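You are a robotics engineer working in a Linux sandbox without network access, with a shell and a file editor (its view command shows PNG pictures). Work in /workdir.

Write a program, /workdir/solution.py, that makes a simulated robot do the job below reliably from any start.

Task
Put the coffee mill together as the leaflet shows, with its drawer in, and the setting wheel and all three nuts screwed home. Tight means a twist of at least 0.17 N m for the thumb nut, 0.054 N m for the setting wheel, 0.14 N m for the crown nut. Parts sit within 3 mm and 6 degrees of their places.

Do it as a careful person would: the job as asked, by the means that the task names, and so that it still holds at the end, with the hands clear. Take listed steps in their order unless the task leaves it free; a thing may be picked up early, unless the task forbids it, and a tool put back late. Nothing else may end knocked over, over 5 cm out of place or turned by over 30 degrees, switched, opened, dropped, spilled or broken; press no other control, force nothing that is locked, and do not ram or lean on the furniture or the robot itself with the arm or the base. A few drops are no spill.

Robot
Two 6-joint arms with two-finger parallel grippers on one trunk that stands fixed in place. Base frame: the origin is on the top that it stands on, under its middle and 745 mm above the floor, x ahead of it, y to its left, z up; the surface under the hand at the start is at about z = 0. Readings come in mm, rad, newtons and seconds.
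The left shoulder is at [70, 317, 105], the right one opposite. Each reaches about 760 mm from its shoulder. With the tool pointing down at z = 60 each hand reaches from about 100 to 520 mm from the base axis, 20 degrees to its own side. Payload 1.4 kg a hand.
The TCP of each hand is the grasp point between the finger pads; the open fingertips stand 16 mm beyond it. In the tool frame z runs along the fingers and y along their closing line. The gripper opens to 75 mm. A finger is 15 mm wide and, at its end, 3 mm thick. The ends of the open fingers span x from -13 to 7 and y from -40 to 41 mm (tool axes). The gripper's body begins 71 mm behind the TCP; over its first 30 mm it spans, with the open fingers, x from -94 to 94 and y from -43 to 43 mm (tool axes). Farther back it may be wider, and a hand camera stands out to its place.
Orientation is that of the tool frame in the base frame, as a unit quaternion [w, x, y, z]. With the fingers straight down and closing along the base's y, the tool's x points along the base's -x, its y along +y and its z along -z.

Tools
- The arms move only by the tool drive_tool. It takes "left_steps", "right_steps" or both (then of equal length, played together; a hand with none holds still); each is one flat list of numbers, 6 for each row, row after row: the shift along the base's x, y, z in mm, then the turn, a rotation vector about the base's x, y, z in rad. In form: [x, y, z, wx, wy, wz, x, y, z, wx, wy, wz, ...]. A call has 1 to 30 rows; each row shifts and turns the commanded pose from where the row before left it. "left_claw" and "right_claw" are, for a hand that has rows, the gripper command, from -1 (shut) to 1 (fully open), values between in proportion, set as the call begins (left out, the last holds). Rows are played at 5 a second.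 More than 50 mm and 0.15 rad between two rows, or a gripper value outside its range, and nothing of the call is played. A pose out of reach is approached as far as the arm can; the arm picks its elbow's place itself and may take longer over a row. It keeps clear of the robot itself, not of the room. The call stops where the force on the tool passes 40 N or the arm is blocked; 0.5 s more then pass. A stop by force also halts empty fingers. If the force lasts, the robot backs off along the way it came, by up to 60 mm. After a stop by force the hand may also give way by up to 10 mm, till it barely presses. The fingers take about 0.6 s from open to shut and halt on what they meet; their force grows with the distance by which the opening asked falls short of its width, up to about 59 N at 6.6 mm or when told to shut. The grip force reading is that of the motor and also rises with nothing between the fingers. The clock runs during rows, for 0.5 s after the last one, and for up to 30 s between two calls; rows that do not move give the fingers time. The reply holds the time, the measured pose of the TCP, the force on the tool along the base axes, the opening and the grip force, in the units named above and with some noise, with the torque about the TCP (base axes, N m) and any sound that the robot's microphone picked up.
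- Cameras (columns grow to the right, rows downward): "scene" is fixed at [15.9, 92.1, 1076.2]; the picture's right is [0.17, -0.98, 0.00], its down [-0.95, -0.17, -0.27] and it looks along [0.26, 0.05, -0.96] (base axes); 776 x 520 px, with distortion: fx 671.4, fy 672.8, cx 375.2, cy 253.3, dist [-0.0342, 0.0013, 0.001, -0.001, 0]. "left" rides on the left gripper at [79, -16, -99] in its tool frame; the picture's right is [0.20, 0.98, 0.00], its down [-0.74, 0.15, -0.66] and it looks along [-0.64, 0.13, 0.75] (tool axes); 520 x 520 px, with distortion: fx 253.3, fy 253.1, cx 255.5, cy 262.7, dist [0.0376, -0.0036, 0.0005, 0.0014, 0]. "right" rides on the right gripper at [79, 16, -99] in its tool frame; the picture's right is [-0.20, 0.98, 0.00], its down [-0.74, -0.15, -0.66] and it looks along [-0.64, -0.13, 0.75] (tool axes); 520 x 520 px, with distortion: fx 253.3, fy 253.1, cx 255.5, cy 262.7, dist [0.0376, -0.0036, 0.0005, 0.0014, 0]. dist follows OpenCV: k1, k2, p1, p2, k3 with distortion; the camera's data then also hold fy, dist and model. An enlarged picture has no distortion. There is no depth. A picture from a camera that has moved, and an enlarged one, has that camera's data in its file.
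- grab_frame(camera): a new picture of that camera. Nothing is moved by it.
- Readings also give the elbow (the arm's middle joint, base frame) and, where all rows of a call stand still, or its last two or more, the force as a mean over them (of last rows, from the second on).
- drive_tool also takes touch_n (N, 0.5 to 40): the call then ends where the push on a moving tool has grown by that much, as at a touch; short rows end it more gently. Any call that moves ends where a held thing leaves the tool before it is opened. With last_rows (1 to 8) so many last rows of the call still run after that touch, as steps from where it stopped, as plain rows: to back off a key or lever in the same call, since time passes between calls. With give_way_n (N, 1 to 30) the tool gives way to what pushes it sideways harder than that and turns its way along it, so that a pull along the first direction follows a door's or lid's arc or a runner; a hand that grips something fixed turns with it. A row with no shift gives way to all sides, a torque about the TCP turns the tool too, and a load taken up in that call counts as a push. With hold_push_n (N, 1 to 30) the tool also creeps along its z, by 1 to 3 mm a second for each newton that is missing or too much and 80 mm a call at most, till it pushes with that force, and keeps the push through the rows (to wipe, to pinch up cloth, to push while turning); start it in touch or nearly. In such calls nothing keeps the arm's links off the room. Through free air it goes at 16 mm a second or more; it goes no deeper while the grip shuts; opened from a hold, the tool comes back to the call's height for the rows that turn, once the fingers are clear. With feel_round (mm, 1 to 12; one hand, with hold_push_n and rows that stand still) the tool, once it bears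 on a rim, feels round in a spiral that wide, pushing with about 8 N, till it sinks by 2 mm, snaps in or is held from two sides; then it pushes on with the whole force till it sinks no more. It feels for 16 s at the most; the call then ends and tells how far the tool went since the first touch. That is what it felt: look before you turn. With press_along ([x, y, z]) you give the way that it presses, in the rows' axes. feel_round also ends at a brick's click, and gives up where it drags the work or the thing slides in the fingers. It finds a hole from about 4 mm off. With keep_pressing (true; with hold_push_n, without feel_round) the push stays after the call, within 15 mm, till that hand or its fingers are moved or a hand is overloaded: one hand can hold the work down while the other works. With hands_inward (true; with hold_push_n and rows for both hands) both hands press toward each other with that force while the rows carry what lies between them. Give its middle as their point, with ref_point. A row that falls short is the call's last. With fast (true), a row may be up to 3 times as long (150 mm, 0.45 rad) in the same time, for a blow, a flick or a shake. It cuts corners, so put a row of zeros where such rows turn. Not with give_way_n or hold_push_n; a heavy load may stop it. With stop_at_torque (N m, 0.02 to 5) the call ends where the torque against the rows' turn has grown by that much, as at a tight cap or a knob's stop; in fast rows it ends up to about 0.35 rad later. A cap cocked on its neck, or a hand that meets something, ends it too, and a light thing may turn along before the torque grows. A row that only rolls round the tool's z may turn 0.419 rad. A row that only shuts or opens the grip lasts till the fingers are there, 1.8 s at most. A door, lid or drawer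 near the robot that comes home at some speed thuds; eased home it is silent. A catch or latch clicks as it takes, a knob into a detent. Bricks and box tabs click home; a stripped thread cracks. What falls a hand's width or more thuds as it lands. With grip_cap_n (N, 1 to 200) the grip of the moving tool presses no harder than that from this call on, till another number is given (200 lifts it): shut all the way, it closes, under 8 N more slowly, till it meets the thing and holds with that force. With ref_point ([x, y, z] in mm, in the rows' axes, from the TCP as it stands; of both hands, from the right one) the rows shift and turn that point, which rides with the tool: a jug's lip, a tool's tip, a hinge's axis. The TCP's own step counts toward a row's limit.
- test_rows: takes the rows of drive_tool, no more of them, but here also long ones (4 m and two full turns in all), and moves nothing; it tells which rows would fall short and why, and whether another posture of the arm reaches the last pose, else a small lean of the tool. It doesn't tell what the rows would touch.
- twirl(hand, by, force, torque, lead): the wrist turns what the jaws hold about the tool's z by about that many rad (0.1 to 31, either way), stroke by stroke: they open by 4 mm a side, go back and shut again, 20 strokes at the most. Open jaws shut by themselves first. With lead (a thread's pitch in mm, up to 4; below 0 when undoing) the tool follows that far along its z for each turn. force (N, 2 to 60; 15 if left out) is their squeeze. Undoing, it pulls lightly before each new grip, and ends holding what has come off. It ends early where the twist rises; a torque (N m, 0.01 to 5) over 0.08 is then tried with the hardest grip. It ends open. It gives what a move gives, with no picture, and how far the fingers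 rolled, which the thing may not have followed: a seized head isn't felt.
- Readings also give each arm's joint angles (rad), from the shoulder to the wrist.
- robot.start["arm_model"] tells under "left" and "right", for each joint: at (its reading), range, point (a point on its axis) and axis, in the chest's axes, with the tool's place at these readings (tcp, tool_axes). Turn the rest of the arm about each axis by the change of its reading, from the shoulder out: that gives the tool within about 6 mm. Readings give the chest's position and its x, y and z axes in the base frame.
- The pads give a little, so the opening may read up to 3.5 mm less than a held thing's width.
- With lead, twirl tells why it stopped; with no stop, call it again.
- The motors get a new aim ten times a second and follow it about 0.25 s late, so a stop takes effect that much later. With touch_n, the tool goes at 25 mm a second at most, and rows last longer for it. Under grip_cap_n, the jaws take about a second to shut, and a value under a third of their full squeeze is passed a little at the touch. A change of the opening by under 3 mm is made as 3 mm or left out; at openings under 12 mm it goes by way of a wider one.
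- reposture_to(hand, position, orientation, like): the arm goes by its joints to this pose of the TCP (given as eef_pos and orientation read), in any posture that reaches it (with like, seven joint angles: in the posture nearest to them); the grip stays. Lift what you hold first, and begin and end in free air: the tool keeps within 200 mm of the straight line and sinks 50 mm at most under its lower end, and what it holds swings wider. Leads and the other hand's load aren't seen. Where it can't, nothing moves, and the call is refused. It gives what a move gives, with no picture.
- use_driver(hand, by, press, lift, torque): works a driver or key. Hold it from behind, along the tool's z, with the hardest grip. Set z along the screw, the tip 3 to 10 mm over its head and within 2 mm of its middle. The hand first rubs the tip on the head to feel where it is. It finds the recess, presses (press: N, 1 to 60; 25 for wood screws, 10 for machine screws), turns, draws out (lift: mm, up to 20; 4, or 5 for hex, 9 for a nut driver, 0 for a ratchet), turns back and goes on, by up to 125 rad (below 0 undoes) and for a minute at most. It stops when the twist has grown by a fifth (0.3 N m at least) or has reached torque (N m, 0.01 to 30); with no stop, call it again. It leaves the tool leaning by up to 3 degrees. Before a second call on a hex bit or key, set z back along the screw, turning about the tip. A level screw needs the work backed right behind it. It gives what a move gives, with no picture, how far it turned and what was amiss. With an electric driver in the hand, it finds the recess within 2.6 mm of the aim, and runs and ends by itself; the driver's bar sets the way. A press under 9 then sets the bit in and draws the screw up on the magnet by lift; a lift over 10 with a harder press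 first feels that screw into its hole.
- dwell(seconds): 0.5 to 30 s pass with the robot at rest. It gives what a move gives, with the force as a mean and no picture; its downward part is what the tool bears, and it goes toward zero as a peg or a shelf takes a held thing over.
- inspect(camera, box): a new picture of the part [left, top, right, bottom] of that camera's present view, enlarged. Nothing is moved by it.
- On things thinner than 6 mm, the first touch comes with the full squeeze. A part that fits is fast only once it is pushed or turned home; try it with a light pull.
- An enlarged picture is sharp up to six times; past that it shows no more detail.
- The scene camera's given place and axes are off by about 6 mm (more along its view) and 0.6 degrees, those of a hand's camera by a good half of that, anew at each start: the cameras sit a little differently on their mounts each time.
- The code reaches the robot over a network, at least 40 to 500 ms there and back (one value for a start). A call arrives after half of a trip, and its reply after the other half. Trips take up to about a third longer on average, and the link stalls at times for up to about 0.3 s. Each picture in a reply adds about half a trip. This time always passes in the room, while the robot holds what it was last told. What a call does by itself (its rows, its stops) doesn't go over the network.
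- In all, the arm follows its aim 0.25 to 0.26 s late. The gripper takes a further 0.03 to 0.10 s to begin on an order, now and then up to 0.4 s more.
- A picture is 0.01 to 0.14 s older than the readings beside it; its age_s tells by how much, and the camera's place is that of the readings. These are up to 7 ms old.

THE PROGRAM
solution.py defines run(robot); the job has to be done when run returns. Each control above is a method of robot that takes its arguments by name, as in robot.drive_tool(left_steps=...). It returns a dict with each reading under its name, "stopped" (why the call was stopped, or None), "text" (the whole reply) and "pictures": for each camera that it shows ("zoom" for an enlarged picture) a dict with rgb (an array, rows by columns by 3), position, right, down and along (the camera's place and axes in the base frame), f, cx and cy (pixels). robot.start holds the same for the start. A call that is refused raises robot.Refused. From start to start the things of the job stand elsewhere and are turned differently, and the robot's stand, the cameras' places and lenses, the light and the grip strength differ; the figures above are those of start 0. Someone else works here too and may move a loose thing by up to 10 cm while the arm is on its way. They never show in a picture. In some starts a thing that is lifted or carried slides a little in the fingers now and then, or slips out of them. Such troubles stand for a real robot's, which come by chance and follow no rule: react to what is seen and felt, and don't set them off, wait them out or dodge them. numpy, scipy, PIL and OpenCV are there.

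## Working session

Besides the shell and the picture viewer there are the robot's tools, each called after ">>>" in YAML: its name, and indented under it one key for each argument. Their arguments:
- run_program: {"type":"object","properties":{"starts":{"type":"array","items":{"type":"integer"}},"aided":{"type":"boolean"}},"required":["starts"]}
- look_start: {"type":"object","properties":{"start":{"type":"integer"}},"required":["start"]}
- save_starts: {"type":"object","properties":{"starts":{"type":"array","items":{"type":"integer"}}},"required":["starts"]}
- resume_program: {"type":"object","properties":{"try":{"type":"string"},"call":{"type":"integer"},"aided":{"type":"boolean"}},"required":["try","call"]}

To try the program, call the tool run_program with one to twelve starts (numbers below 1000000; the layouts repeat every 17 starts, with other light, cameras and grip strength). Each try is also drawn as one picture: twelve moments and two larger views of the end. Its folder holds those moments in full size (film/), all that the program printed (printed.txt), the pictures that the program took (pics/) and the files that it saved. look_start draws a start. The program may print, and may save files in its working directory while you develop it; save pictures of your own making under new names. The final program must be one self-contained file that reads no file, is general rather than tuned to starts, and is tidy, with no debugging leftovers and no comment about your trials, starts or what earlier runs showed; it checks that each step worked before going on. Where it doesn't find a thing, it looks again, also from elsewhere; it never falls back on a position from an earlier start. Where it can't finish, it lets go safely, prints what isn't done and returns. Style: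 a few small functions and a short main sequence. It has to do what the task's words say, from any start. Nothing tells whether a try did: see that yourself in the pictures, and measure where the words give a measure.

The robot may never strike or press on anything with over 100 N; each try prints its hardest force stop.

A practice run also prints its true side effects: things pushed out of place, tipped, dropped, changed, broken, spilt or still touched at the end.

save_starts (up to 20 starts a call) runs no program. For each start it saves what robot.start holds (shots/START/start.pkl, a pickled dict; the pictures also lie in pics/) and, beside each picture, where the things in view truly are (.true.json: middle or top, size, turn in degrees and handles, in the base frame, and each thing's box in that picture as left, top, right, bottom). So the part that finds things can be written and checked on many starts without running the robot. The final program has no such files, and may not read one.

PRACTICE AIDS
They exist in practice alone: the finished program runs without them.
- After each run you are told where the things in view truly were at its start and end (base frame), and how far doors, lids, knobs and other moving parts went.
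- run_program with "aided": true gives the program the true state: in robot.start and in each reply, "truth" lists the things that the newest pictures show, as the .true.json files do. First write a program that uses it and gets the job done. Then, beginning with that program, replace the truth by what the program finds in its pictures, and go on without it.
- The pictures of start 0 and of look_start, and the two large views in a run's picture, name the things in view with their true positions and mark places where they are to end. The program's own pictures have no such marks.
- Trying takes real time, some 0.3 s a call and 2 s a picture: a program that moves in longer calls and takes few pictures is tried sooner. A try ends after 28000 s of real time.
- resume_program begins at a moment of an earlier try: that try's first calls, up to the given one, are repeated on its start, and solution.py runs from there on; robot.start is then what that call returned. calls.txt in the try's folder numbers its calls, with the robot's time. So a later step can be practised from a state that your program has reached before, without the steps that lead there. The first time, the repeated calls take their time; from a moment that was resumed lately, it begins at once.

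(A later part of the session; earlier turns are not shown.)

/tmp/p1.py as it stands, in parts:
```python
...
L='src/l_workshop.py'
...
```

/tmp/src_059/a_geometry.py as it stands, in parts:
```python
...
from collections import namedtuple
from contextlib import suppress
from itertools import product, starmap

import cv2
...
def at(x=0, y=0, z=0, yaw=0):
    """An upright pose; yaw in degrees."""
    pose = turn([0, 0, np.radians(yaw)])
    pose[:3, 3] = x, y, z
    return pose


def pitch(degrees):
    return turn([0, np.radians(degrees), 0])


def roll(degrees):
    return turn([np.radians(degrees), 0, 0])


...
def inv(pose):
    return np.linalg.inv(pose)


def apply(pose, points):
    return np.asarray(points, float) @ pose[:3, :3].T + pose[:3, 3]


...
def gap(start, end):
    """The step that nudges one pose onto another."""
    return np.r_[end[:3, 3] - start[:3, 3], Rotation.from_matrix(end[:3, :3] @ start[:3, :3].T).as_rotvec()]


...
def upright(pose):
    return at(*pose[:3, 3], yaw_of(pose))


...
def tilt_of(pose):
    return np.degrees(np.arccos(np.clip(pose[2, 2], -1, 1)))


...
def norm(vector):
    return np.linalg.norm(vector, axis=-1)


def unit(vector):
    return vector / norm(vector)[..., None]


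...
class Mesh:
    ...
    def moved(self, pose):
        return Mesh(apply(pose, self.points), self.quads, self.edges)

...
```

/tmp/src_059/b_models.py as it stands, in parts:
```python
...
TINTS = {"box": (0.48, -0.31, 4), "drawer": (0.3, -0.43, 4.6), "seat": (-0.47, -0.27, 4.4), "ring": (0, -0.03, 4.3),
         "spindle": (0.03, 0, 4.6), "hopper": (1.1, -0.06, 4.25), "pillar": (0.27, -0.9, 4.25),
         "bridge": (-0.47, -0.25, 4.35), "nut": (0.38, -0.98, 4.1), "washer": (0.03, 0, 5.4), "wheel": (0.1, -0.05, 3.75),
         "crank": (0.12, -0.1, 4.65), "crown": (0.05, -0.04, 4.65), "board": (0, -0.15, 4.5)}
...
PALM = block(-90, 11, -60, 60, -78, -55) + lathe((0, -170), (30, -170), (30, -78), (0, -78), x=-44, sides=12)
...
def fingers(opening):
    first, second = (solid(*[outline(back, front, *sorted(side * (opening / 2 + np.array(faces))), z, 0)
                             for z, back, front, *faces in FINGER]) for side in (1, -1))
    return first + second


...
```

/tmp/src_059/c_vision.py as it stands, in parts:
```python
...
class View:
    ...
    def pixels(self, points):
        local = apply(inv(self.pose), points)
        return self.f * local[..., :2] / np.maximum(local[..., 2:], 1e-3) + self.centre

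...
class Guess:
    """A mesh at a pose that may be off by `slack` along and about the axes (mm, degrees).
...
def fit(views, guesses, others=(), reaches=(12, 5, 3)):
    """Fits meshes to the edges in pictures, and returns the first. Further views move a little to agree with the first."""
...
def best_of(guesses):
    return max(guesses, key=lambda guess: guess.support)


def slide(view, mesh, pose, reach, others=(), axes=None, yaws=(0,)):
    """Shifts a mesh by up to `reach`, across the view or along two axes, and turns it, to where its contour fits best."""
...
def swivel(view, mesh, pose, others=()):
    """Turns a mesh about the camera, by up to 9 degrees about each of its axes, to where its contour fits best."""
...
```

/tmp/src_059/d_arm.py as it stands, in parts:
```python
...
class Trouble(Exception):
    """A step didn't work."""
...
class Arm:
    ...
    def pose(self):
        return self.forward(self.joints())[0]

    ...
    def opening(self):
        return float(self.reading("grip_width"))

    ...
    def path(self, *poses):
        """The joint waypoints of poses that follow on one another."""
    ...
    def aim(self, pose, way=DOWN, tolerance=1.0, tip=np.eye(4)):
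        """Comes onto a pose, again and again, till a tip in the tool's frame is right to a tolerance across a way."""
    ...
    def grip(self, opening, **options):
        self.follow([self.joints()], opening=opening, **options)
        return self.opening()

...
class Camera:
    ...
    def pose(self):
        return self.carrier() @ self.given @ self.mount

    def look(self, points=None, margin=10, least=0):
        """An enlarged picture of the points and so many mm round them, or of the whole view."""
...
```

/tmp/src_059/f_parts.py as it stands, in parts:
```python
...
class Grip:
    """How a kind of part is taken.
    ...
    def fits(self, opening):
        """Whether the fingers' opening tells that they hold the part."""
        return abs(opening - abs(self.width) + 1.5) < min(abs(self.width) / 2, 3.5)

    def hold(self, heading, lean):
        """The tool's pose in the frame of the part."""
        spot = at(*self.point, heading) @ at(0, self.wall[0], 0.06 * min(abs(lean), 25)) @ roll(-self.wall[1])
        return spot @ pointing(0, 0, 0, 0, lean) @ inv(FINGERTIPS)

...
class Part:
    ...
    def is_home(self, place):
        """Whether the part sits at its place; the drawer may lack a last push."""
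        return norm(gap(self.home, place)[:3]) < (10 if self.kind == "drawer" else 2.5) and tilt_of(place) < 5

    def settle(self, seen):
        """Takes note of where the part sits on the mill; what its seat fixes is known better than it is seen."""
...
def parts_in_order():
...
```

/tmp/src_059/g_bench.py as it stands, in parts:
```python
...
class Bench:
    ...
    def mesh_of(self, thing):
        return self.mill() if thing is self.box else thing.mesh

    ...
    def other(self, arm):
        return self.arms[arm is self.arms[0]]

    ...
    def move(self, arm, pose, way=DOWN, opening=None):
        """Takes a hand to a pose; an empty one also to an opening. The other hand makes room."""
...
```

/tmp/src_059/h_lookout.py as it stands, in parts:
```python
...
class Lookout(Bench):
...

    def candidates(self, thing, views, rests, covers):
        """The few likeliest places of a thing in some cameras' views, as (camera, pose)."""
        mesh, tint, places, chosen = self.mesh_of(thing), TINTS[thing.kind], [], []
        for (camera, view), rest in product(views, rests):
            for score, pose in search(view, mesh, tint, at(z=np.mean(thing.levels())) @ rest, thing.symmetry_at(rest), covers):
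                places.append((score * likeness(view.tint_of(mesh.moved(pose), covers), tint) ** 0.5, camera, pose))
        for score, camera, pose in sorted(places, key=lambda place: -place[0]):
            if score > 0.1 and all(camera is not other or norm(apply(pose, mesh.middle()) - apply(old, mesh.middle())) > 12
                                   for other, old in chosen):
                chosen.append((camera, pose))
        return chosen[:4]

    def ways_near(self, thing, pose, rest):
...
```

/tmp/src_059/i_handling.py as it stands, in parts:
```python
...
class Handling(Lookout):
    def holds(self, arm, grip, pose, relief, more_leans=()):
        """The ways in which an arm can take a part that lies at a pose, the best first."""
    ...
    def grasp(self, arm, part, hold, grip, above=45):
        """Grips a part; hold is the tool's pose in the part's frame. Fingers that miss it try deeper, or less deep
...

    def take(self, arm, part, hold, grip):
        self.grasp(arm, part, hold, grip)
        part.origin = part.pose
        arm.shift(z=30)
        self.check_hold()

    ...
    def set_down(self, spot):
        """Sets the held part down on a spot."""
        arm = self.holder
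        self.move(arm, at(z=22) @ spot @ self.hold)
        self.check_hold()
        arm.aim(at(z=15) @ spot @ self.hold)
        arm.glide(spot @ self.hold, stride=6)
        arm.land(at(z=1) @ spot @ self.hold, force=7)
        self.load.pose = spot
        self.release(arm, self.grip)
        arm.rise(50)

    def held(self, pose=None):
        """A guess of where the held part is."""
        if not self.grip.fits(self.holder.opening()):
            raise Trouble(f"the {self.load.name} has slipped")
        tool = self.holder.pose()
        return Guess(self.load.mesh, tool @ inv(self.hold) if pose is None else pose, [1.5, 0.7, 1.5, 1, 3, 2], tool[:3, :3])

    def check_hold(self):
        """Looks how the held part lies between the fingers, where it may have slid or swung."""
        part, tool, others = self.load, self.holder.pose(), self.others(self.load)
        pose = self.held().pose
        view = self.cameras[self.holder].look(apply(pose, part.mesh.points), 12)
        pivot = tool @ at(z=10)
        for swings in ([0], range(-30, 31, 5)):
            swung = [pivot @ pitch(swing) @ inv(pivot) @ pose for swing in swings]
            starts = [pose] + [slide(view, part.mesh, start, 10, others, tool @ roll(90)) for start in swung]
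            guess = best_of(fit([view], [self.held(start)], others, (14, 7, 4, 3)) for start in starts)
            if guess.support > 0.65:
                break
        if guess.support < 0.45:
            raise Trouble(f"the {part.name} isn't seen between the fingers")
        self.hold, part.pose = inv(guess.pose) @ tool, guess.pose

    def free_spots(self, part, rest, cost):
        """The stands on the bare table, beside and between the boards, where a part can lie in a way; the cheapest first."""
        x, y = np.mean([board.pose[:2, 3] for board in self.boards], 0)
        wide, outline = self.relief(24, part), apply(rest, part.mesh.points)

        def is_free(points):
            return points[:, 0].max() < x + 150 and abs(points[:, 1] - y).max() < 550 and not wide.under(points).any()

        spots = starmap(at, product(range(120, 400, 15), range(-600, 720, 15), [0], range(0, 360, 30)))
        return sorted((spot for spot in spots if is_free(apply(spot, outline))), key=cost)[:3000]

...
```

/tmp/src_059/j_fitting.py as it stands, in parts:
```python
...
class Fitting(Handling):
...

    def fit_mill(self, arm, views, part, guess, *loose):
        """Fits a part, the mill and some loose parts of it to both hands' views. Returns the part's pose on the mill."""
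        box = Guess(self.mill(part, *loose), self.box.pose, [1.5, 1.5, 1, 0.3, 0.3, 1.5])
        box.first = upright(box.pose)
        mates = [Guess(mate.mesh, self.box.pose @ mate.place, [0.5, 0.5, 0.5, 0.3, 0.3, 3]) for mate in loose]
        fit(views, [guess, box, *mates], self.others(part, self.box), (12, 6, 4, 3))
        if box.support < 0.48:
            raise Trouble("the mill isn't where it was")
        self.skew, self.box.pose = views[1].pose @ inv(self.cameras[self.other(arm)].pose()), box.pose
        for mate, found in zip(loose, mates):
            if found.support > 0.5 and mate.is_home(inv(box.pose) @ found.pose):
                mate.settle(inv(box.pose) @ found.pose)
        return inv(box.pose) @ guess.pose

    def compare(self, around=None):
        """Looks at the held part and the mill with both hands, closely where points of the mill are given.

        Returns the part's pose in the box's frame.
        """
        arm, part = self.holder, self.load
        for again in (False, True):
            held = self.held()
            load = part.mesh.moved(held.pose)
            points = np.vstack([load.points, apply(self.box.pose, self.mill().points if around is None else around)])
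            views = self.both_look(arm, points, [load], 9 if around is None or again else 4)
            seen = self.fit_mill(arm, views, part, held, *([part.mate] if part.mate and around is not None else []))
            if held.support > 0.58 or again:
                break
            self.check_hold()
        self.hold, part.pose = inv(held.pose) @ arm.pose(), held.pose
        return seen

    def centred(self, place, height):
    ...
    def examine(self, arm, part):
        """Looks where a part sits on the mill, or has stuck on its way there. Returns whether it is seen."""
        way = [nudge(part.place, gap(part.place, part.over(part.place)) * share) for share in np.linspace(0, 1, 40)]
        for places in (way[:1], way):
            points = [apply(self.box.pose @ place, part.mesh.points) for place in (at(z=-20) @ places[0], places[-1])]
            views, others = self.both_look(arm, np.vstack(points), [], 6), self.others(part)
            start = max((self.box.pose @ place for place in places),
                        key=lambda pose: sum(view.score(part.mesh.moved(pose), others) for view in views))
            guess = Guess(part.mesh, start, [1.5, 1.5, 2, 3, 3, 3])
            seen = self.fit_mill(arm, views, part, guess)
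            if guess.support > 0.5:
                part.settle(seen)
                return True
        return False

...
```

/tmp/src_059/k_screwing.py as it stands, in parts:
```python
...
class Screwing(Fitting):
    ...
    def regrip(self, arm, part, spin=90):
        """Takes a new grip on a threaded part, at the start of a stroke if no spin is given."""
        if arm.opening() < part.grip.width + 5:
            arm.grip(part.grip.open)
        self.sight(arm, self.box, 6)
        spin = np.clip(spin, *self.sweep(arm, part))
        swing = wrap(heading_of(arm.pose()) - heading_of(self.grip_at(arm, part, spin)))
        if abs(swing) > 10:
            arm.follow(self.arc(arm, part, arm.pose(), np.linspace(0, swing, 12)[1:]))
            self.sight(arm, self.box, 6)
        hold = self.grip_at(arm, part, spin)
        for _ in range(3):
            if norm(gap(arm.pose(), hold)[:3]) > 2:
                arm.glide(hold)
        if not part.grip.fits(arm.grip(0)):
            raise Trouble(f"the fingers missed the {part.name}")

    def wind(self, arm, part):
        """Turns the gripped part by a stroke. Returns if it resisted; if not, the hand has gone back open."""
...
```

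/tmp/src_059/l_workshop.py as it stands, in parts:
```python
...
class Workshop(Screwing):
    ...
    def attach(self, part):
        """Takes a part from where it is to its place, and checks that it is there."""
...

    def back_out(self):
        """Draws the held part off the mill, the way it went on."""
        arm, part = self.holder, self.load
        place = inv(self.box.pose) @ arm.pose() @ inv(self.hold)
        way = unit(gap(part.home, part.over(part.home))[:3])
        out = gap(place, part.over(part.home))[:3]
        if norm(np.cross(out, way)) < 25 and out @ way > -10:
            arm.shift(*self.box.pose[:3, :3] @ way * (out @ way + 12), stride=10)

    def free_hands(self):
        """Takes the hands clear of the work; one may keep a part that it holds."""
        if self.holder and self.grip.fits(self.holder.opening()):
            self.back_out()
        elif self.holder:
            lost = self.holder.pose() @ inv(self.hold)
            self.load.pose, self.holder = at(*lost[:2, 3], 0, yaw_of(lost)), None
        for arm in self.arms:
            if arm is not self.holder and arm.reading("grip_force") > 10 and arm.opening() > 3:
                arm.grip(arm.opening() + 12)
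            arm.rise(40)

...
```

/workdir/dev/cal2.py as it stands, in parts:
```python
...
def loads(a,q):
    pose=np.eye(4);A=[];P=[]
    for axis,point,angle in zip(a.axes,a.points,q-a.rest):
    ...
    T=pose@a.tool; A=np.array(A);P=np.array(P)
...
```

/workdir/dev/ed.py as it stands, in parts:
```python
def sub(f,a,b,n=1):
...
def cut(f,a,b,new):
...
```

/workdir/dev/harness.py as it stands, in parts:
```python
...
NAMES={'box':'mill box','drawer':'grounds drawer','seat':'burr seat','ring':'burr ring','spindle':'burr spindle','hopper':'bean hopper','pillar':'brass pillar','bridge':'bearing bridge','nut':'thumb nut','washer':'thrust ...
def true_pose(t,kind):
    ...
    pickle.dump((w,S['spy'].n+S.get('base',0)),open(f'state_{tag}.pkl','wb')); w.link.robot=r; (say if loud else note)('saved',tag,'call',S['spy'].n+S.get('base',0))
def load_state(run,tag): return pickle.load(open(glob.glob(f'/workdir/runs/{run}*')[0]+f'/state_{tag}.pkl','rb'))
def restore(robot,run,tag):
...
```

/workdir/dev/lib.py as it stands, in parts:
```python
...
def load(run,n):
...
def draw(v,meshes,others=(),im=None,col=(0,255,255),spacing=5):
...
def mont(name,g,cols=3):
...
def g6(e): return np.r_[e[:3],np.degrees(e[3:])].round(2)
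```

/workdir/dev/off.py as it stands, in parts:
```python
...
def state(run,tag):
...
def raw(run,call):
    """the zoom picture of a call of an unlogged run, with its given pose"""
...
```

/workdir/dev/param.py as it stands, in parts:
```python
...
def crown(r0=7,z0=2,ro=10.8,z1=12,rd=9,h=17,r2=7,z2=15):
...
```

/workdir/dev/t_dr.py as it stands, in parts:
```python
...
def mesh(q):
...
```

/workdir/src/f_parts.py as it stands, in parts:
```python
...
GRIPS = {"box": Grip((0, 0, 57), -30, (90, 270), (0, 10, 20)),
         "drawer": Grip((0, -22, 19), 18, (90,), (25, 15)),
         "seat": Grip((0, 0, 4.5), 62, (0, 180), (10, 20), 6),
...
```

View /workdir/v/out.png

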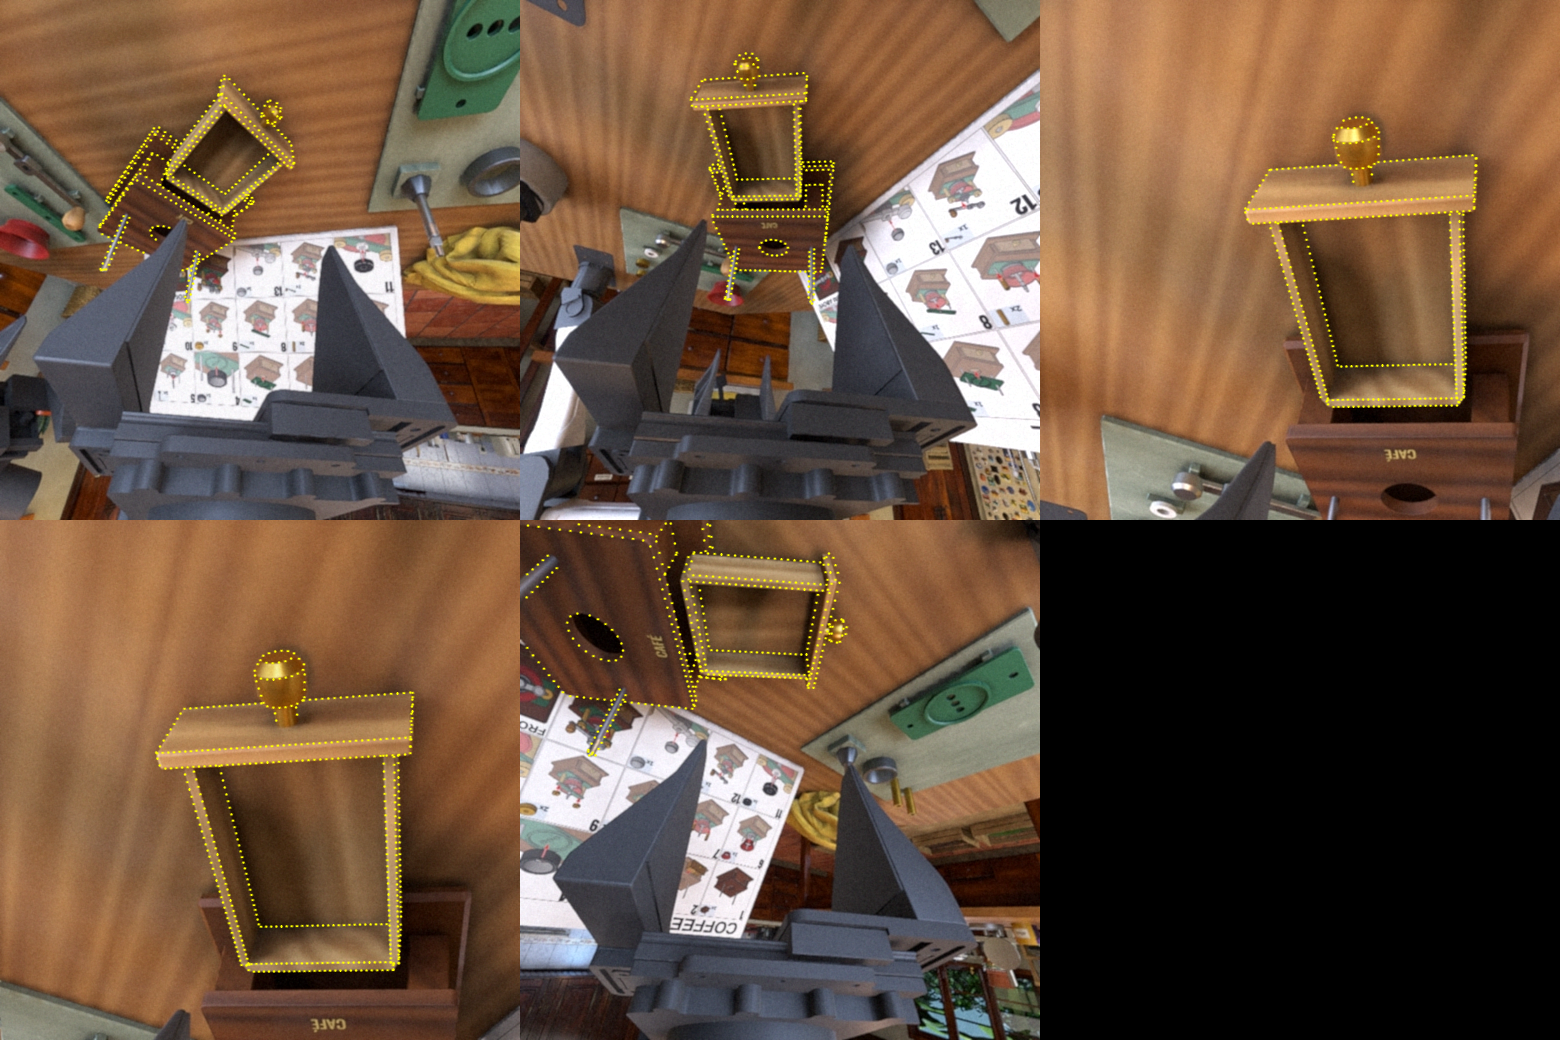

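```bash
cd /workdir && cat > /tmp/c194.py <<'E'
import sys; sys.path.insert(0,'/workdir/dev')
from off import *
w,n=state('058_start175','crank')
RUN='059_start194'
B=at(258,114,0,-81)@at(0,8.5); w.box.pose=B; crown=w.parts[-1]; crown.pose=None
for p in w.parts[:-1]: p.place=p.home.copy()
given={a.side:w.cameras[a].given for a in w.arms}
mill=w.mill()
def calib(call):
    v=raw(RUN,call); s=swivel(v,mill,B); g=fit([v],[Guess(mill,s,[8,8,8,3,3,3])],[],(18,10,5,3,3)); print(call,round(g.support,2),g6(gap(g.pose,B))); return B@inv(g.pose)
cl,cr=calib(926),calib(927)
def fingers_in(v,side,op):
    tool=v.pose@inv(given[side]); m=fingers(op)
    starts=[slide(v,m,at(*v.pose[:3,2]*d)@tool,7) for d in (0,-6,6,-12,12)]
    g=best_of(fit([v],[Guess(m,s,[5,5,5,1,1,1])],[PALM.moved(tool)],(16,8,4,3)) for s in starts); print('fingers',side,round(g.support,2),g6(gap(tool,g.pose)))
    return inv(g.pose)@v.pose
v=raw(RUN,926); v.pose=cl@v.pose; ml=fingers_in(v,'left',20)
v=raw(RUN,924); v.pose=cr@v.pose; mr=fingers_in(v,'right',75)
def pair(a,b):
    own,side=raw(RUN,a),raw(RUN,b); own.pose=cl@own.pose; side.pose=cr@side.pose
    tl,tr=own.pose@inv(ml),side.pose@inv(mr)
    return own,side,tl,[fingers(20).moved(tl),PALM.moved(tl),fingers(75).moved(tr),PALM.moved(tr)]
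if __name__=='__main__':
  ims=[]
  for a,b in ((926,927),(929,930),(932,933),(936,937),(940,941),(943,944)):
    own,side,tl,H=pair(a,b)
    for v in (own,side):
        g=fit([v],[Guess(mill,slide(v,mill,B,5,H),[2,2,2,.3,.3,.3])],H,(8,4,3)); c=B@inv(g.pose); v.pose=c@v.pose
        if v is own: tl=c@tl; H[:2]=[m.moved(c) for m in H[:2]]
        else: H[2:]=[m.moved(c) for m in H[2:]]
    nominal=tl@inv(crown.grip.hold(0,20)); nominal=at(*nominal[:3,3],0)
    st=slide(own,crown.mesh,nominal,6,H); ray=unit(st[:3,3]-own.pose[:3,3]); out=[]
    P=own.pose.copy(),side.pose.copy()
    for d in range(-9,10,2):
        own.pose,side.pose=P
        g=Guess(crown.mesh,at(*ray*d)@st,[1.5,.7,1.5,1,3,2],tl[:3,:3]); box=Guess(mill,B,[1.5,1.5,1,.3,.3,1.5])
        fit([own,side],[g,box],H,(12,6,4,3)); r=inv(box.pose)@g.pose
        out.append((g.support,d,r,g.pose,box.pose,side.pose,(inv(tl)@g.pose)[:3,3]))
    print(a)
    for s,d,r,*_,h in out: print('   ',d,round(s,2),r[:3,3].round(1),round(tilt_of(r),1),h.round(1))
    s,d,r,gp,bp,side.pose,_=max(out,key=lambda o:o[0])
    if a in (929,940,943): ims+= [draw(v,[crown.mesh.moved(gp),mill.moved(bp),*H[::2]],H[1::2]) for v in (own,side)]
  mont('out',ims,2)
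E
time python /tmp/c194.py
```

```text
926 0.74 [ 1.9  22.6  -3.94  4.04  0.16  0.33]
927 0.76 [ 0.03 -3.64 -0.51  0.11 -0.38  1.21]
fingers left 0.69 [ 4.47 -0.89 -3.09  0.16 -0.09  0.22]
fingers right 0.93 [-5.63 -1.02  1.09 -0.47  0.07  0.02]
926
    -9 0.68 [  1.1  -6.6 172.5] 0.2 [ 9.6 -0.5 13.8]
    -7 0.79 [  1.1  -4.1 170.5] 1.0 [ 8.3 -0.4 16.4]
    -5 0.85 [  0.9  -2.6 169.7] 0.5 [ 7.2 -0.3 17.8]
    -3 0.82 [  0.9  -2.2 169.5] 0.3 [ 7.  -0.2 18.2]
    -1 0.83 [  0.8  -1.9 169.3] 0.1 [ 6.6 -0.2 18.6]
    1 0.82 [  0.6  -1.6 169.2] 0.2 [ 6.3 -0.1 19.1]
    3 0.77 [  0.3   2.1 166.9] 1.0 [ 4.1  0.2 22.4]
    5 0.75 [  0.2   2.6 166.6] 1.2 [ 3.6  0.3 22.9]
    7 0.61 [ -0.2   4.9 164.4] 1.2 [ 2.5  0.7 25.9]
    9 0.59 [ -0.2   6.6 163.5] 0.6 [ 1.4  0.7 27.4]
929
    -9 0.66 [  0.4  -0.5 166.7] 0.4 [ 9.1 -0.4 15. ]
    -7 0.81 [  0.6   1.1 165.8] 0.7 [ 8.  -0.5 16.5]
    -5 0.8 [  0.5   1.2 165.8] 0.6 [ 7.9 -0.5 16.7]
    -3 0.8 [  0.5   1.3 165.8] 0.7 [ 7.8 -0.4 16.8]
    -1 0.68 [ -0.1   4.  164. ] 1.2 [ 6.3 -0.  19.2]
    1 0.67 [ -0.3   4.8 163.5] 1.6 [ 5.8  0.2 20. ]
    3 0.58 [ -0.5   8.2 160.7] 1.3 [ 3.9  0.2 23.9]
    5 0.55 [ -0.6  10.1 159.7] 0.5 [ 2.6  0.2 25.6]
    7 0.55 [ -0.6  10.2 159.7] 0.6 [ 2.5  0.2 25.8]
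    9 0.52 [ -0.7  11.3 158.5] 2.3 [ 2.   0.3 27.4]
932
    -9 0.71 [  0.8  -4.2 169.8] 1.1 [ 8.8 -0.  15.2]
    -7 0.73 [  0.9  -3.5 169.4] 1.1 [ 8.3 -0.1 16. ]
    -5 0.78 [  1.1  -2.8 169.2] 1.6 [ 7.7 -0.3 16.6]
    -3 0.78 [  1.   -2.7 169.2] 1.6 [ 7.7 -0.2 16.8]
    -1 0.68 [  0.4  -0.3 167.4] 1.4 [ 6.4  0.2 19. ]
    1 0.64 [  0.4   0.8 166.8] 1.5 [ 5.7  0.2 20. ]
    3 0.61 [  0.2   1.6 165.7] 0.8 [ 5.3  0.5 21.5]
    5 0.6 [ -0.3   5.2 163.2] 1.5 [ 3.3  0.7 25.1]
    7 0.61 [ -0.3   5.2 163.3] 1.0 [ 3.2  0.7 25.1]
    9 0.58 [ -0.8   7.3 161.1] 4.2 [ 2.2  1.3 28. ]
936
    -9 0.73 [  0.7  -4.9 168. ] 0.7 [ 8.7 -0.1 15.4]
    -7 0.69 [  0.6  -4.8 168. ] 0.9 [ 8.6  0.  15.5]
    -5 0.74 [  1.   -4.  167.6] 0.5 [ 7.9 -0.3 16.5]
    -3 0.76 [  1.   -4.  167.6] 0.5 [ 7.8 -0.3 16.7]
    -1 0.62 [  0.4  -1.3 165.7] 0.2 [ 6.3  0.1 19. ]
    1 0.58 [  0.1   1.6 163.1] 2.3 [ 4.8  0.3 22.5]
    3 0.61 [  0.2   2.1 162.9] 1.8 [ 4.4  0.2 22.9]
    5 0.57 [ -0.1   2.9 162.2] 2.5 [ 4.   0.5 24. ]
    7 0.61 [ -0.1   4.3 161. ] 3.5 [ 3.1  0.5 25.7]
    9 0.51 [ -0.4   6.3 159.8] 3.4 [ 1.9  0.7 27.6]
940
    -9 0.74 [  0.5  -7.  170.4] 2.4 [ 9.  -0.  15.2]
    -7 0.74 [  0.6  -6.8 170.3] 2.3 [ 8.8 -0.1 15.5]
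    -5 0.76 [  0.7  -6.4 170.2] 2.8 [ 8.3 -0.2 16.1]
    -3 0.77 [  0.8  -5.8 170.1] 3.2 [ 7.9 -0.2 16.5]
    -1 0.69 [  0.2  -2.6 167.9] 3.0 [ 6.2  0.2 19.3]
    1 0.58 [ -0.1  -1.5 166.8] 1.0 [ 5.7  0.5 21. ]
    3 0.59 [ -0.3   0.1 165.7] 0.4 [ 4.8  0.6 22.8]
    5 0.57 [ -1.    3.5 163.1] 1.9 [ 3.   1.2 26.4]
    7 0.6 [ -0.7   4.5 162.8] 1.1 [ 2.3  0.9 27.3]
    9 0.59 [ -0.8   4.6 162.8] 0.9 [ 2.2  1.  27.4]
943
    -9 0.68 [  0.   -7.6 161.5] 1.6 [ 9.4 -0.2 14.8]
    -7 0.86 [  0.2  -5.7 160.8] 2.5 [ 8.  -0.4 16.5]
    -5 0.83 [  0.2  -5.8 161. ] 2.6 [ 7.9 -0.3 16.5]
    -3 0.85 [  0.   -5.6 160.8] 2.7 [ 7.8 -0.3 16.7]
    -1 0.69 [ -0.1  -4.2 159.9] 2.8 [ 7.  -0.1 18. ]
    1 0.62 [ -0.3  -1.8 157.9] 0.7 [ 5.8 -0.  20.8]
    3 0.65 [ -0.8   0.3 156.6] 0.6 [ 4.6  0.4 22.8]
    5 0.62 [ -1.    1.8 155.6] 0.0 [ 3.8  0.6 24.3]
    7 0.58 [ -1.1   4.5 153.7] 1.2 [ 2.3  0.5 27.2]
    9 0.6 [ -1.2   4.6 153.6] 1.2 [ 2.2  0.7 27.4]
real	0m18.771s
user	0m16.740s
sys	0m2.043s
```

View /workdir/v/out.png

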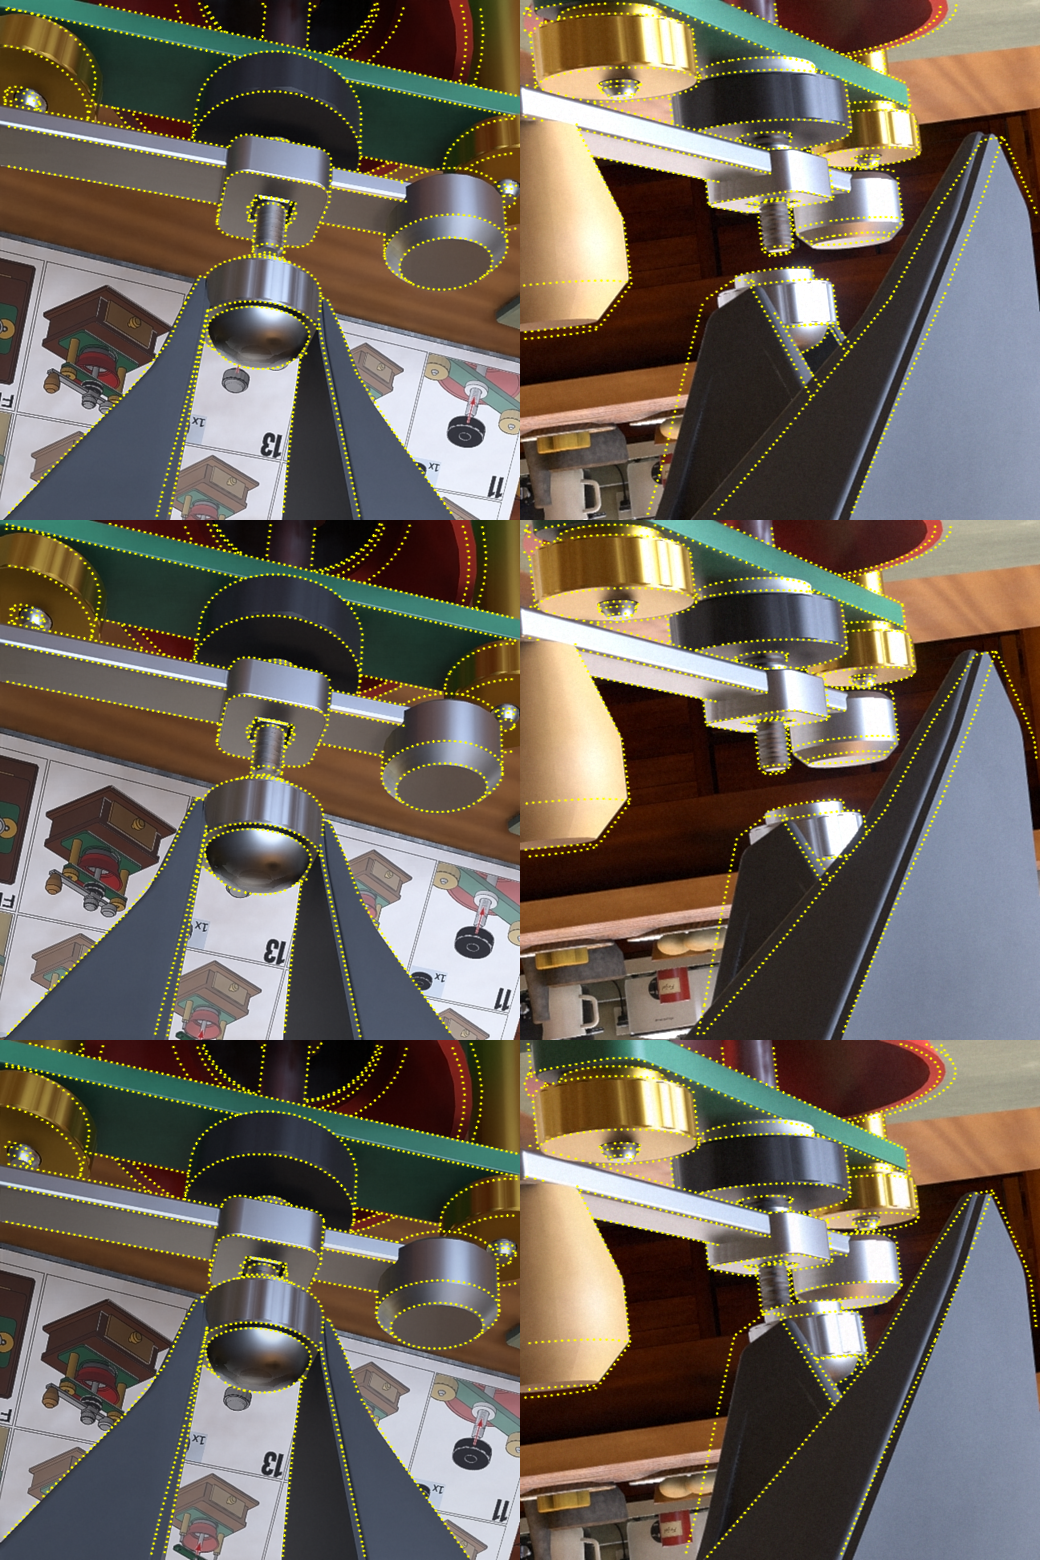

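```bash
cd /workdir && python - <<'E'
import sys; sys.path.insert(0,'dev')
from ed import *
sub('src/a_geometry.py','from contextlib import suppress\n','from contextlib import suppress\nfrom copy import copy\n')
cut('src/j_fitting.py','    def fit_mill(','    def compare(','''    def fit_mill(self, arm, views, part, guess, *loose):
        """Fits a part, the mill and some loose parts of it to both hands' views. Returns the part's fit.

        Where that is poor, the part is also tried nearer to the working hand's camera and farther from it.
        """
        def fitted(depth):
            own, side, moved = map(copy, (*views, guess))
            moved.pose = moved.first = at(*depth * unit(guess.pose[:3, 3] - own.pose[:3, 3])) @ guess.pose
            box = Guess(self.mill(part, *loose), self.box.pose, [1.5, 1.5, 1, 0.3, 0.3, 1.5])
            box.first = upright(box.pose)
            mates = [Guess(mate.mesh, self.box.pose @ mate.place, [0.5, 0.5, 0.5, 0.3, 0.3, 3]) for mate in loose]
            return fit([own, side], [moved, box, *mates], self.others(part, self.box), (12, 6, 4, 3)), box, mates, side

        best = fitted(0)
        for depth in (-3, 3, -6, 6):
            if best[0].support < 0.77 and (other := fitted(depth))[0].support > best[0].support + 0.05:
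                best = other
        found, box, mates, side = best
        if box.support < 0.48:
            raise Trouble("the mill isn't where it was")
        self.skew, self.box.pose = side.pose @ inv(self.cameras[self.other(arm)].pose()), box.pose
        for mate, seen in zip(loose, mates):
            if seen.support > 0.5 and mate.is_home(inv(box.pose) @ seen.pose):
                mate.settle(inv(box.pose) @ seen.pose)
        return found

''')
sub('src/j_fitting.py','''            seen = self.fit_mill(arm, views, part, held, *([part.mate]''','''            held = self.fit_mill(arm, views, part, held, *([part.mate]''')
sub('src/j_fitting.py','''        self.hold, part.pose = inv(held.pose) @ arm.pose(), held.pose
        return seen
''','''        self.hold, part.pose = inv(held.pose) @ arm.pose(), held.pose
        return inv(self.box.pose) @ held.pose
''')
sub('src/j_fitting.py','''            guess = Guess(part.mesh, start, [1.5, 1.5, 2, 3, 3, 3])
            seen = self.fit_mill(arm, views, part, guess)
            if guess.support > 0.5:
                part.settle(seen)
''','''            guess = self.fit_mill(arm, views, part, Guess(part.mesh, start, [1.5, 1.5, 2, 3, 3, 3]))
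            if guess.support > 0.5:
                part.settle(inv(self.box.pose) @ guess.pose)
''')
cut('src/i_handling.py','    def check_hold(','    def free_spots(','''    def seen_in_hand(self, pose):
        """Fits the held part near a pose, from which it may have slid a little or swung."""
        mesh, tool, others = self.load.mesh, self.holder.pose(), self.others(self.load)
        view = self.cameras[self.holder].look(apply(pose, mesh.points), 12)
        pivot = tool @ at(z=10)
        for swings in ([0], range(-30, 31, 5)):
            swung = [pivot @ pitch(swing) @ inv(pivot) @ pose for swing in swings]
            starts = [pose] + [slide(view, mesh, start, 10, others, tool @ roll(90)) for start in swung]
            guess = best_of(fit([view], [self.held(start)], others, (14, 7, 4, 3)) for start in starts)
            if guess.support > 0.65:
                break
        return guess

    def check_hold(self):
        """Looks how the held part lies between the fingers. The long spindle may have slid far."""
        part, pose = self.load, self.held().pose
        guess = self.seen_in_hand(pose)
        for slid in (24, 12, -14) if part.kind == "spindle" else ():
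            if guess.support < 0.65:
                guess = best_of([guess, self.seen_in_hand(pose @ at(z=-slid))])
        if guess.support < 0.45:
            raise Trouble(f"the {part.name} isn't seen between the fingers")
        self.hold, part.pose = inv(guess.pose) @ self.holder.pose(), guess.pose

''')
sub('src/i_handling.py','''        self.move(arm, at(z=22) @ spot @ self.hold)
        self.check_hold()
        arm.aim(at(z=15) @ spot @ self.hold)
''','''        self.move(arm, at(z=22) @ spot @ self.hold)
        with suppress(Trouble):
            self.check_hold()
        arm.aim(at(z=15) @ spot @ inv(self.held().pose) @ arm.pose())
''')
# back_out moves to Handling and is used by take
s=open('src/l_workshop.py').read(); i=s.index('    def back_out('); j=s.index('    def free_hands('); bo=s[i:j]
open('src/l_workshop.py','w').write(s[:i]+s[j:])
bo=bo.replace('"""Draws the held part off the mill, the way it went on."""','"""Draws the held part off the mill, the way it went on, if it is there."""')
sub('src/i_handling.py','''    def take(self, arm, part, hold, grip):
        self.grasp(arm, part, hold, grip)
        part.origin = part.pose
''',bo+'''    def take(self, arm, part, hold, grip):
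        self.grasp(arm, part, hold, grip)
        part.origin = part.pose
        self.back_out()
''')
sub('src/f_parts.py','Grip((0, -22, 19), 18, (90,), (25, 15))','Grip((0, -24, 14), 18, (90,), (25, 30, 20))')
sub('src/k_screwing.py','''        if not part.grip.fits(arm.grip(0)):
            raise Trouble(f"the fingers missed the {part.name}")
''','''        if not part.grip.fits(arm.grip(0)):
            part.pose, part.place = self.box.pose @ part.place, None
            raise Trouble(f"the fingers missed the {part.name}")
''')
cut('src/h_lookout.py','    def candidates(','        for (camera, view), rest in','''    def candidates(self, thing, views, rests, covers):
        """The few likeliest places of a thing in some cameras' views, as (camera, pose); first where it was last seen."""
        camera, view = views[0]
        if thing.pose is not None and camera.arm and view.holds(view.pixels(thing.pose[:3, 3])):
            yield camera, thing.pose
        mesh, tint, places, chosen = self.mesh_of(thing), TINTS[thing.kind], [], []
''')
sub('src/h_lookout.py','        return chosen[:4]\n','        yield from chosen[:4]\n')
E
sed -n 1,60p dev/spy.py; grep -a cpu runs/058_start184/out.txt | tail -1; head -c 900 runs/058_start184/log.jsonl
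```

```text
import json,time,os,pickle,cv2,numpy as np
class Spy:
    def __init__(s,robot):
        s._r=robot; s.start=robot.start; s.n=0; s.f=open('log.jsonl','w'); s.last=robot.start; s.truth=robot.start.get('truth'); s.Refused=robot.Refused; s.log=open('out.txt','w')
        s.known={}; s.current=None
        os.makedirs('my',exist_ok=True)
    def say(s,*a):
        print(f"[{s.n} t={s.last['time']:.0f}]",*a,file=s.log); s.log.flush()
    def watch(s):
        for name in {t['name'] for t in s.truth}:
            now=[t for t in s.truth if t['name']==name]; old=s.known.setdefault(name,[])
            for t in now:
                c=np.array(t['centre']); d=[np.linalg.norm(c-o) for o in old]
                if len(old)<(2 if name in('thumb nut','brass pillar') else 1) and (not d or min(d)>8): old.append(c); continue
                k=int(np.argmin(d))
                if d[k]>8 and name!=s.current and (c[2]<55 and name!='grounds drawer' or name=='mill box'): s.say('   MOVED',name,old[k],c,t.get('yaw'),t.get('tilt'))
                old[k]=c
    def __getattr__(s,name):
        def call(**k):
            if s.n>2600: s.say('CALL CAP'); raise SystemExit
            t=time.time(); r=getattr(s._r,name)(**k); s.n+=1
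            if 'left_eef_pos' in r: s.last=r
            if r.get('truth'): s.truth=r['truth']; s.watch()
            s.f.write(json.dumps(dict(n=s.n,name=name,args=k,wall=time.time()-t,r={a:b for a,b in r.items() if a not in('pictures',)}),default=lambda o:np.asarray(o).tolist())+'\n'); s.f.flush()
            extra=[l for l in r.get('text','').split('\n') if not l.startswith(('time:','left_','right_','chest','left joints allow','right joints allow')) and 'of its own' not in l and name not in ('grab_frame','inspect')]
            if extra or r.get('stopped'): s.say('   >>',name,r.get('stopped'),'|'.join(extra))
            for c,p in r.get('pictures',{}).items():
                cv2.imwrite(f'my/{s.n:04d}.jpg',p['rgb'][...,::-1],[1,95])
                pickle.dump(dict({a:b for a,b in p.items() if a!='rgb'},camera=k.get('camera'),truth=r.get('truth'),read={a:b for a,b in s.last.items() if a not in('pictures','text','truth')}),open(f'my/{s.n:04d}.pkl','wb'))
            return r
        return call
[908 t=1319] == crown nut cpu 181
{"n": 1, "name": "drive_tool", "args": {"left_steps": [0.5092507378845141, 0.963420682897322, 24.5214895518926, 0.02439997547681911, -0.009489588949207118, -3.925502957017386e-05, -0.5092902082709543, -0.9634942146052481, 24.396058403364634, 0.024373926724332775, -0.009555718319624748, 3.824467205114508e-05, -12.110028476766217, -2.523164309029994, 0.5422099755470526, -0.008445117128271826, -0.0028132917607550495, 0.09158257680537041, -11.65562586709737, -2.9509948887236988, 0.5692409238228322, -0.008353667082074346, -0.0026497657496990924, 0.09162581565103975, -11.272039619402705, -3.4924810595380222, 0.5821262371360376, 0.016560216063189005, -0.010761574057888555, 0.091652419275283, -10.832485121317546, -3.9327953541760508, 0.24006056334715709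, 0.016458982295990403, -0.011294076771135754, 0.09157700525130089, -10.375645134840369, -4.328171531986868, 0.41838154215798795, 0.0164008347334
```

```bash
cd /workdir && python - <<'E'
import sys; sys.path.insert(0,'dev')
from ed import *
sub('src/i_handling.py','''        arm.aim(at(z=15) @ spot @ inv(self.held().pose) @ arm.pose())
''','''        self.check_grip()
        arm.aim(at(z=15) @ spot @ self.hold)
''')
sub('src/i_handling.py','''    def held(self, pose=None):
        """A guess of where the held part is."""
        if not self.grip.fits(self.holder.opening()):
            raise Trouble(f"the {self.load.name} has slipped")
''','''    def check_grip(self):
        if not self.grip.fits(self.holder.opening()):
            raise Trouble(f"the {self.load.name} has slipped")

    def held(self, pose=None):
        """A guess of where the held part is."""
        self.check_grip()
''')
E
cat > dev/replay.py <<'E'
"""open-loop replay of a logged run, part by part; reports where other depths win in fit_mill"""
import sys; sys.path.insert(0,'/workdir/dev')
from off import *
import lib,copy as cp
from harness import true_pose,NAMES
class Desync(Exception): pass
class Fake:
    class Refused(Exception): pass
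    def __init__(s,run):
        s.d=glob.glob(f'/workdir/runs/{run}*')[0]; s.L=[json.loads(l) for l in open(s.d+'/log.jsonl')]; s.n=0; s.truth=None
    def drive_tool(s,**k):
        if s.L[s.n]['name']!='drive_tool': return dict(s.last,stopped=None)
        s.n+=1; s.last=s.L[s.n-1]['r']; return s.last
    def inspect(s,camera,box):
        k=0
        while s.L[s.n]['name']=='drive_tool': s.n+=1; s.last=s.link.readings=s.L[s.n-1]['r']; k+=1
        l=s.L[s.n]
        if l['args']['camera']!=camera or k>6 or abs(np.array(l['args']['box'])-box).max()>60: raise Desync(s.n)
        s.n+=1; p=pickle.load(open(f'{s.d}/my/{s.n:04d}.pkl','rb')); p['rgb']=cv2.imread(f'{s.d}/my/{s.n:04d}.jpg')[...,::-1].copy(); s.truth=p['truth']
        return {'pictures':{'zoom':p}}
run=sys.argv[1]; R=Fake(run)
new=Workshop.fit_mill; stats={}
def both(w,arm,views,part,guess,*loose):
    keep=w.box.pose,w.skew,[m.place for m in loose]; calls=[]
    f=lib.fit
    def spy(v,g,*a): r=f(v,g,*a); calls.append((r.support,inv(g[1].pose)@r.pose)); return r
    lib.fit=spy
    try: r=new(w,arm,views,part,guess,*loose)
    finally: lib.fit=f
    seen=inv(w.box.pose)@r.pose; st=stats.setdefault(part.kind,[0,0,0]); st[0]+=1; st[1]+=len(calls)>1
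    if r.support!=calls[0][0]:
        st[2]+=1; T=R.truth; b=[t for t in T if t['name']=='mill box']; tr=[t for t in T if t['name']==NAMES[part.kind]]
        t=min((apply(inv(true_pose(b[0],'box')),true_pose(t,part.kind)[:3,3]) for t in tr),key=lambda t:norm(t-seen[:3,3])) if b and tr else np.full(3,np.nan)
        print(f'  [{R.n}] {part.kind} {calls[0][0]:.2f}->{r.support:.2f} err old {(calls[0][1][:3,3]-t).round(1)} new {(seen[:3,3]-t).round(1)}',flush=True)
    return r
Workshop.fit_mill=both
names=[p.name.replace(' ','_') for p in parts_in_order()]
for k,tag in enumerate(['cal']+names[:-1]):
    if len(sys.argv)>2 and names[k] not in sys.argv[2:]: continue
    try: w,R.n=state(run,tag)
    except FileNotFoundError: break
    w.link.robot=R; R.link=w.link; R.last=w.link.readings
    try: w.attach(w.parts[k]); res='ok'
    except (Desync,Trouble,IndexError) as e: res=repr(e)
    print(run,names[k],res,stats.get(w.parts[k].kind),flush=True)
E
(timeout 560 python dev/replay.py 058_start184 > /tmp/r1.txt 2>&1 & timeout 560 python dev/replay.py 058_start178 > /tmp/r2.txt 2>&1; wait); cat /tmp/r1.txt /tmp/r2.txt
```

```text
Traceback (most recent call last):
  File "/workdir/dev/replay.py", line 43, in <module>
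    try: w.attach(w.parts[k]); res='ok'
         ~~~~~~~~^^^^^^^^^^^^
  File "/workdir/src/l_workshop.py", line 93, in attach
    arm = self.slide_in()
  File "/workdir/src/j_fitting.py", line 254, in slide_in
    self.make_way(arm, before)
    ~~~~~~~~~~~~~^^^^^^^^^^^^^
  File "/workdir/src/j_fitting.py", line 275, in make_way
    self.move_box(cost, lambda stand: relief.depth(apply(stand, outline)) < -2
    ~~~~~~~~~~~~~^^^^^^^^^^^^^^^^^^^^^^^^^^^^^^^^^^^^^^^^^^^^^^^^^^^^^^^^^^^^^
  File "/workdir/src/i_handling.py", line 162, in move_box
    self.slide_box(*way)
    ~~~~~~~~~~~~~~^^^^^^
  File "/workdir/src/i_handling.py", line 167, in slide_box
    self.grasp(arm, self.box, hold, self.box.grip, 95)
    ~~~~~~~~~~^^^^^^^^^^^^^^^^^^^^^^^^^^^^^^^^^^^^^^^^
  File "/workdir/src/i_handling.py", line 28, in grasp
    self.approach(arm, part, hold, grip.open, above)
    ~~~~~~~~~~~~~^^^^^^^^^^^^^^^^^^^^^^^^^^^^^^^^^^^
  File "/workdir/src/i_handling.py", line 18, in approach
    self.sight(arm, thing)
    ~~~~~~~~~~^^^^^^^^^^^^
  File "/workdir/src/h_lookout.py", line 183, in sight
    view = self.cameras[arm].look(apply(thing.pose, self.mesh_of(thing).points), reach + 5)
  File "/workdir/src/d_arm.py", line 285, in look
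    return self.enlarge(middle, half)
           ~~~~~~~~~~~~^^^^^^^^^^^^^^
  File "/workdir/dev/harness.py", line 29, in look
    v=_look(self,*a,**k); v.n=S['spy'].n; pickle.dump(v.pose,open(f'my/{v.n:04d}.pose','wb')); return v
                              ~^^^^^^^
KeyError: 'spy'
Traceback (most recent call last):
  File "/workdir/dev/replay.py", line 43, in <module>
    try: w.attach(w.parts[k]); res='ok'
         ~~~~~~~~^^^^^^^^^^^^
  File "/workdir/src/l_workshop.py", line 93, in attach
    arm = self.slide_in()
  File "/workdir/src/j_fitting.py", line 254, in slide_in
    self.make_way(arm, before)
    ~~~~~~~~~~~~~^^^^^^^^^^^^^
  File "/workdir/src/j_fitting.py", line 275, in make_way
    self.move_box(cost, lambda stand: relief.depth(apply(stand, outline)) < -2
    ~~~~~~~~~~~~~^^^^^^^^^^^^^^^^^^^^^^^^^^^^^^^^^^^^^^^^^^^^^^^^^^^^^^^^^^^^^
  File "/workdir/src/i_handling.py", line 162, in move_box
    self.slide_box(*way)
    ~~~~~~~~~~~~~~^^^^^^
  File "/workdir/src/i_handling.py", line 167, in slide_box
    self.grasp(arm, self.box, hold, self.box.grip, 95)
    ~~~~~~~~~~^^^^^^^^^^^^^^^^^^^^^^^^^^^^^^^^^^^^^^^^
  File "/workdir/src/i_handling.py", line 28, in grasp
    self.approach(arm, part, hold, grip.open, above)
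    ~~~~~~~~~~~~~^^^^^^^^^^^^^^^^^^^^^^^^^^^^^^^^^^^
  File "/workdir/src/i_handling.py", line 18, in approach
    self.sight(arm, thing)
    ~~~~~~~~~~^^^^^^^^^^^^
  File "/workdir/src/h_lookout.py", line 183, in sight
    view = self.cameras[arm].look(apply(thing.pose, self.mesh_of(thing).points), reach + 5)
  File "/workdir/src/d_arm.py", line 285, in look
    return self.enlarge(middle, half)
           ~~~~~~~~~~~~^^^^^^^^^^^^^^
  File "/workdir/dev/harness.py", line 29, in look
    v=_look(self,*a,**k); v.n=S['spy'].n; pickle.dump(v.pose,open(f'my/{v.n:04d}.pose','wb')); return v
                              ~^^^^^^^
KeyError: 'spy'
```

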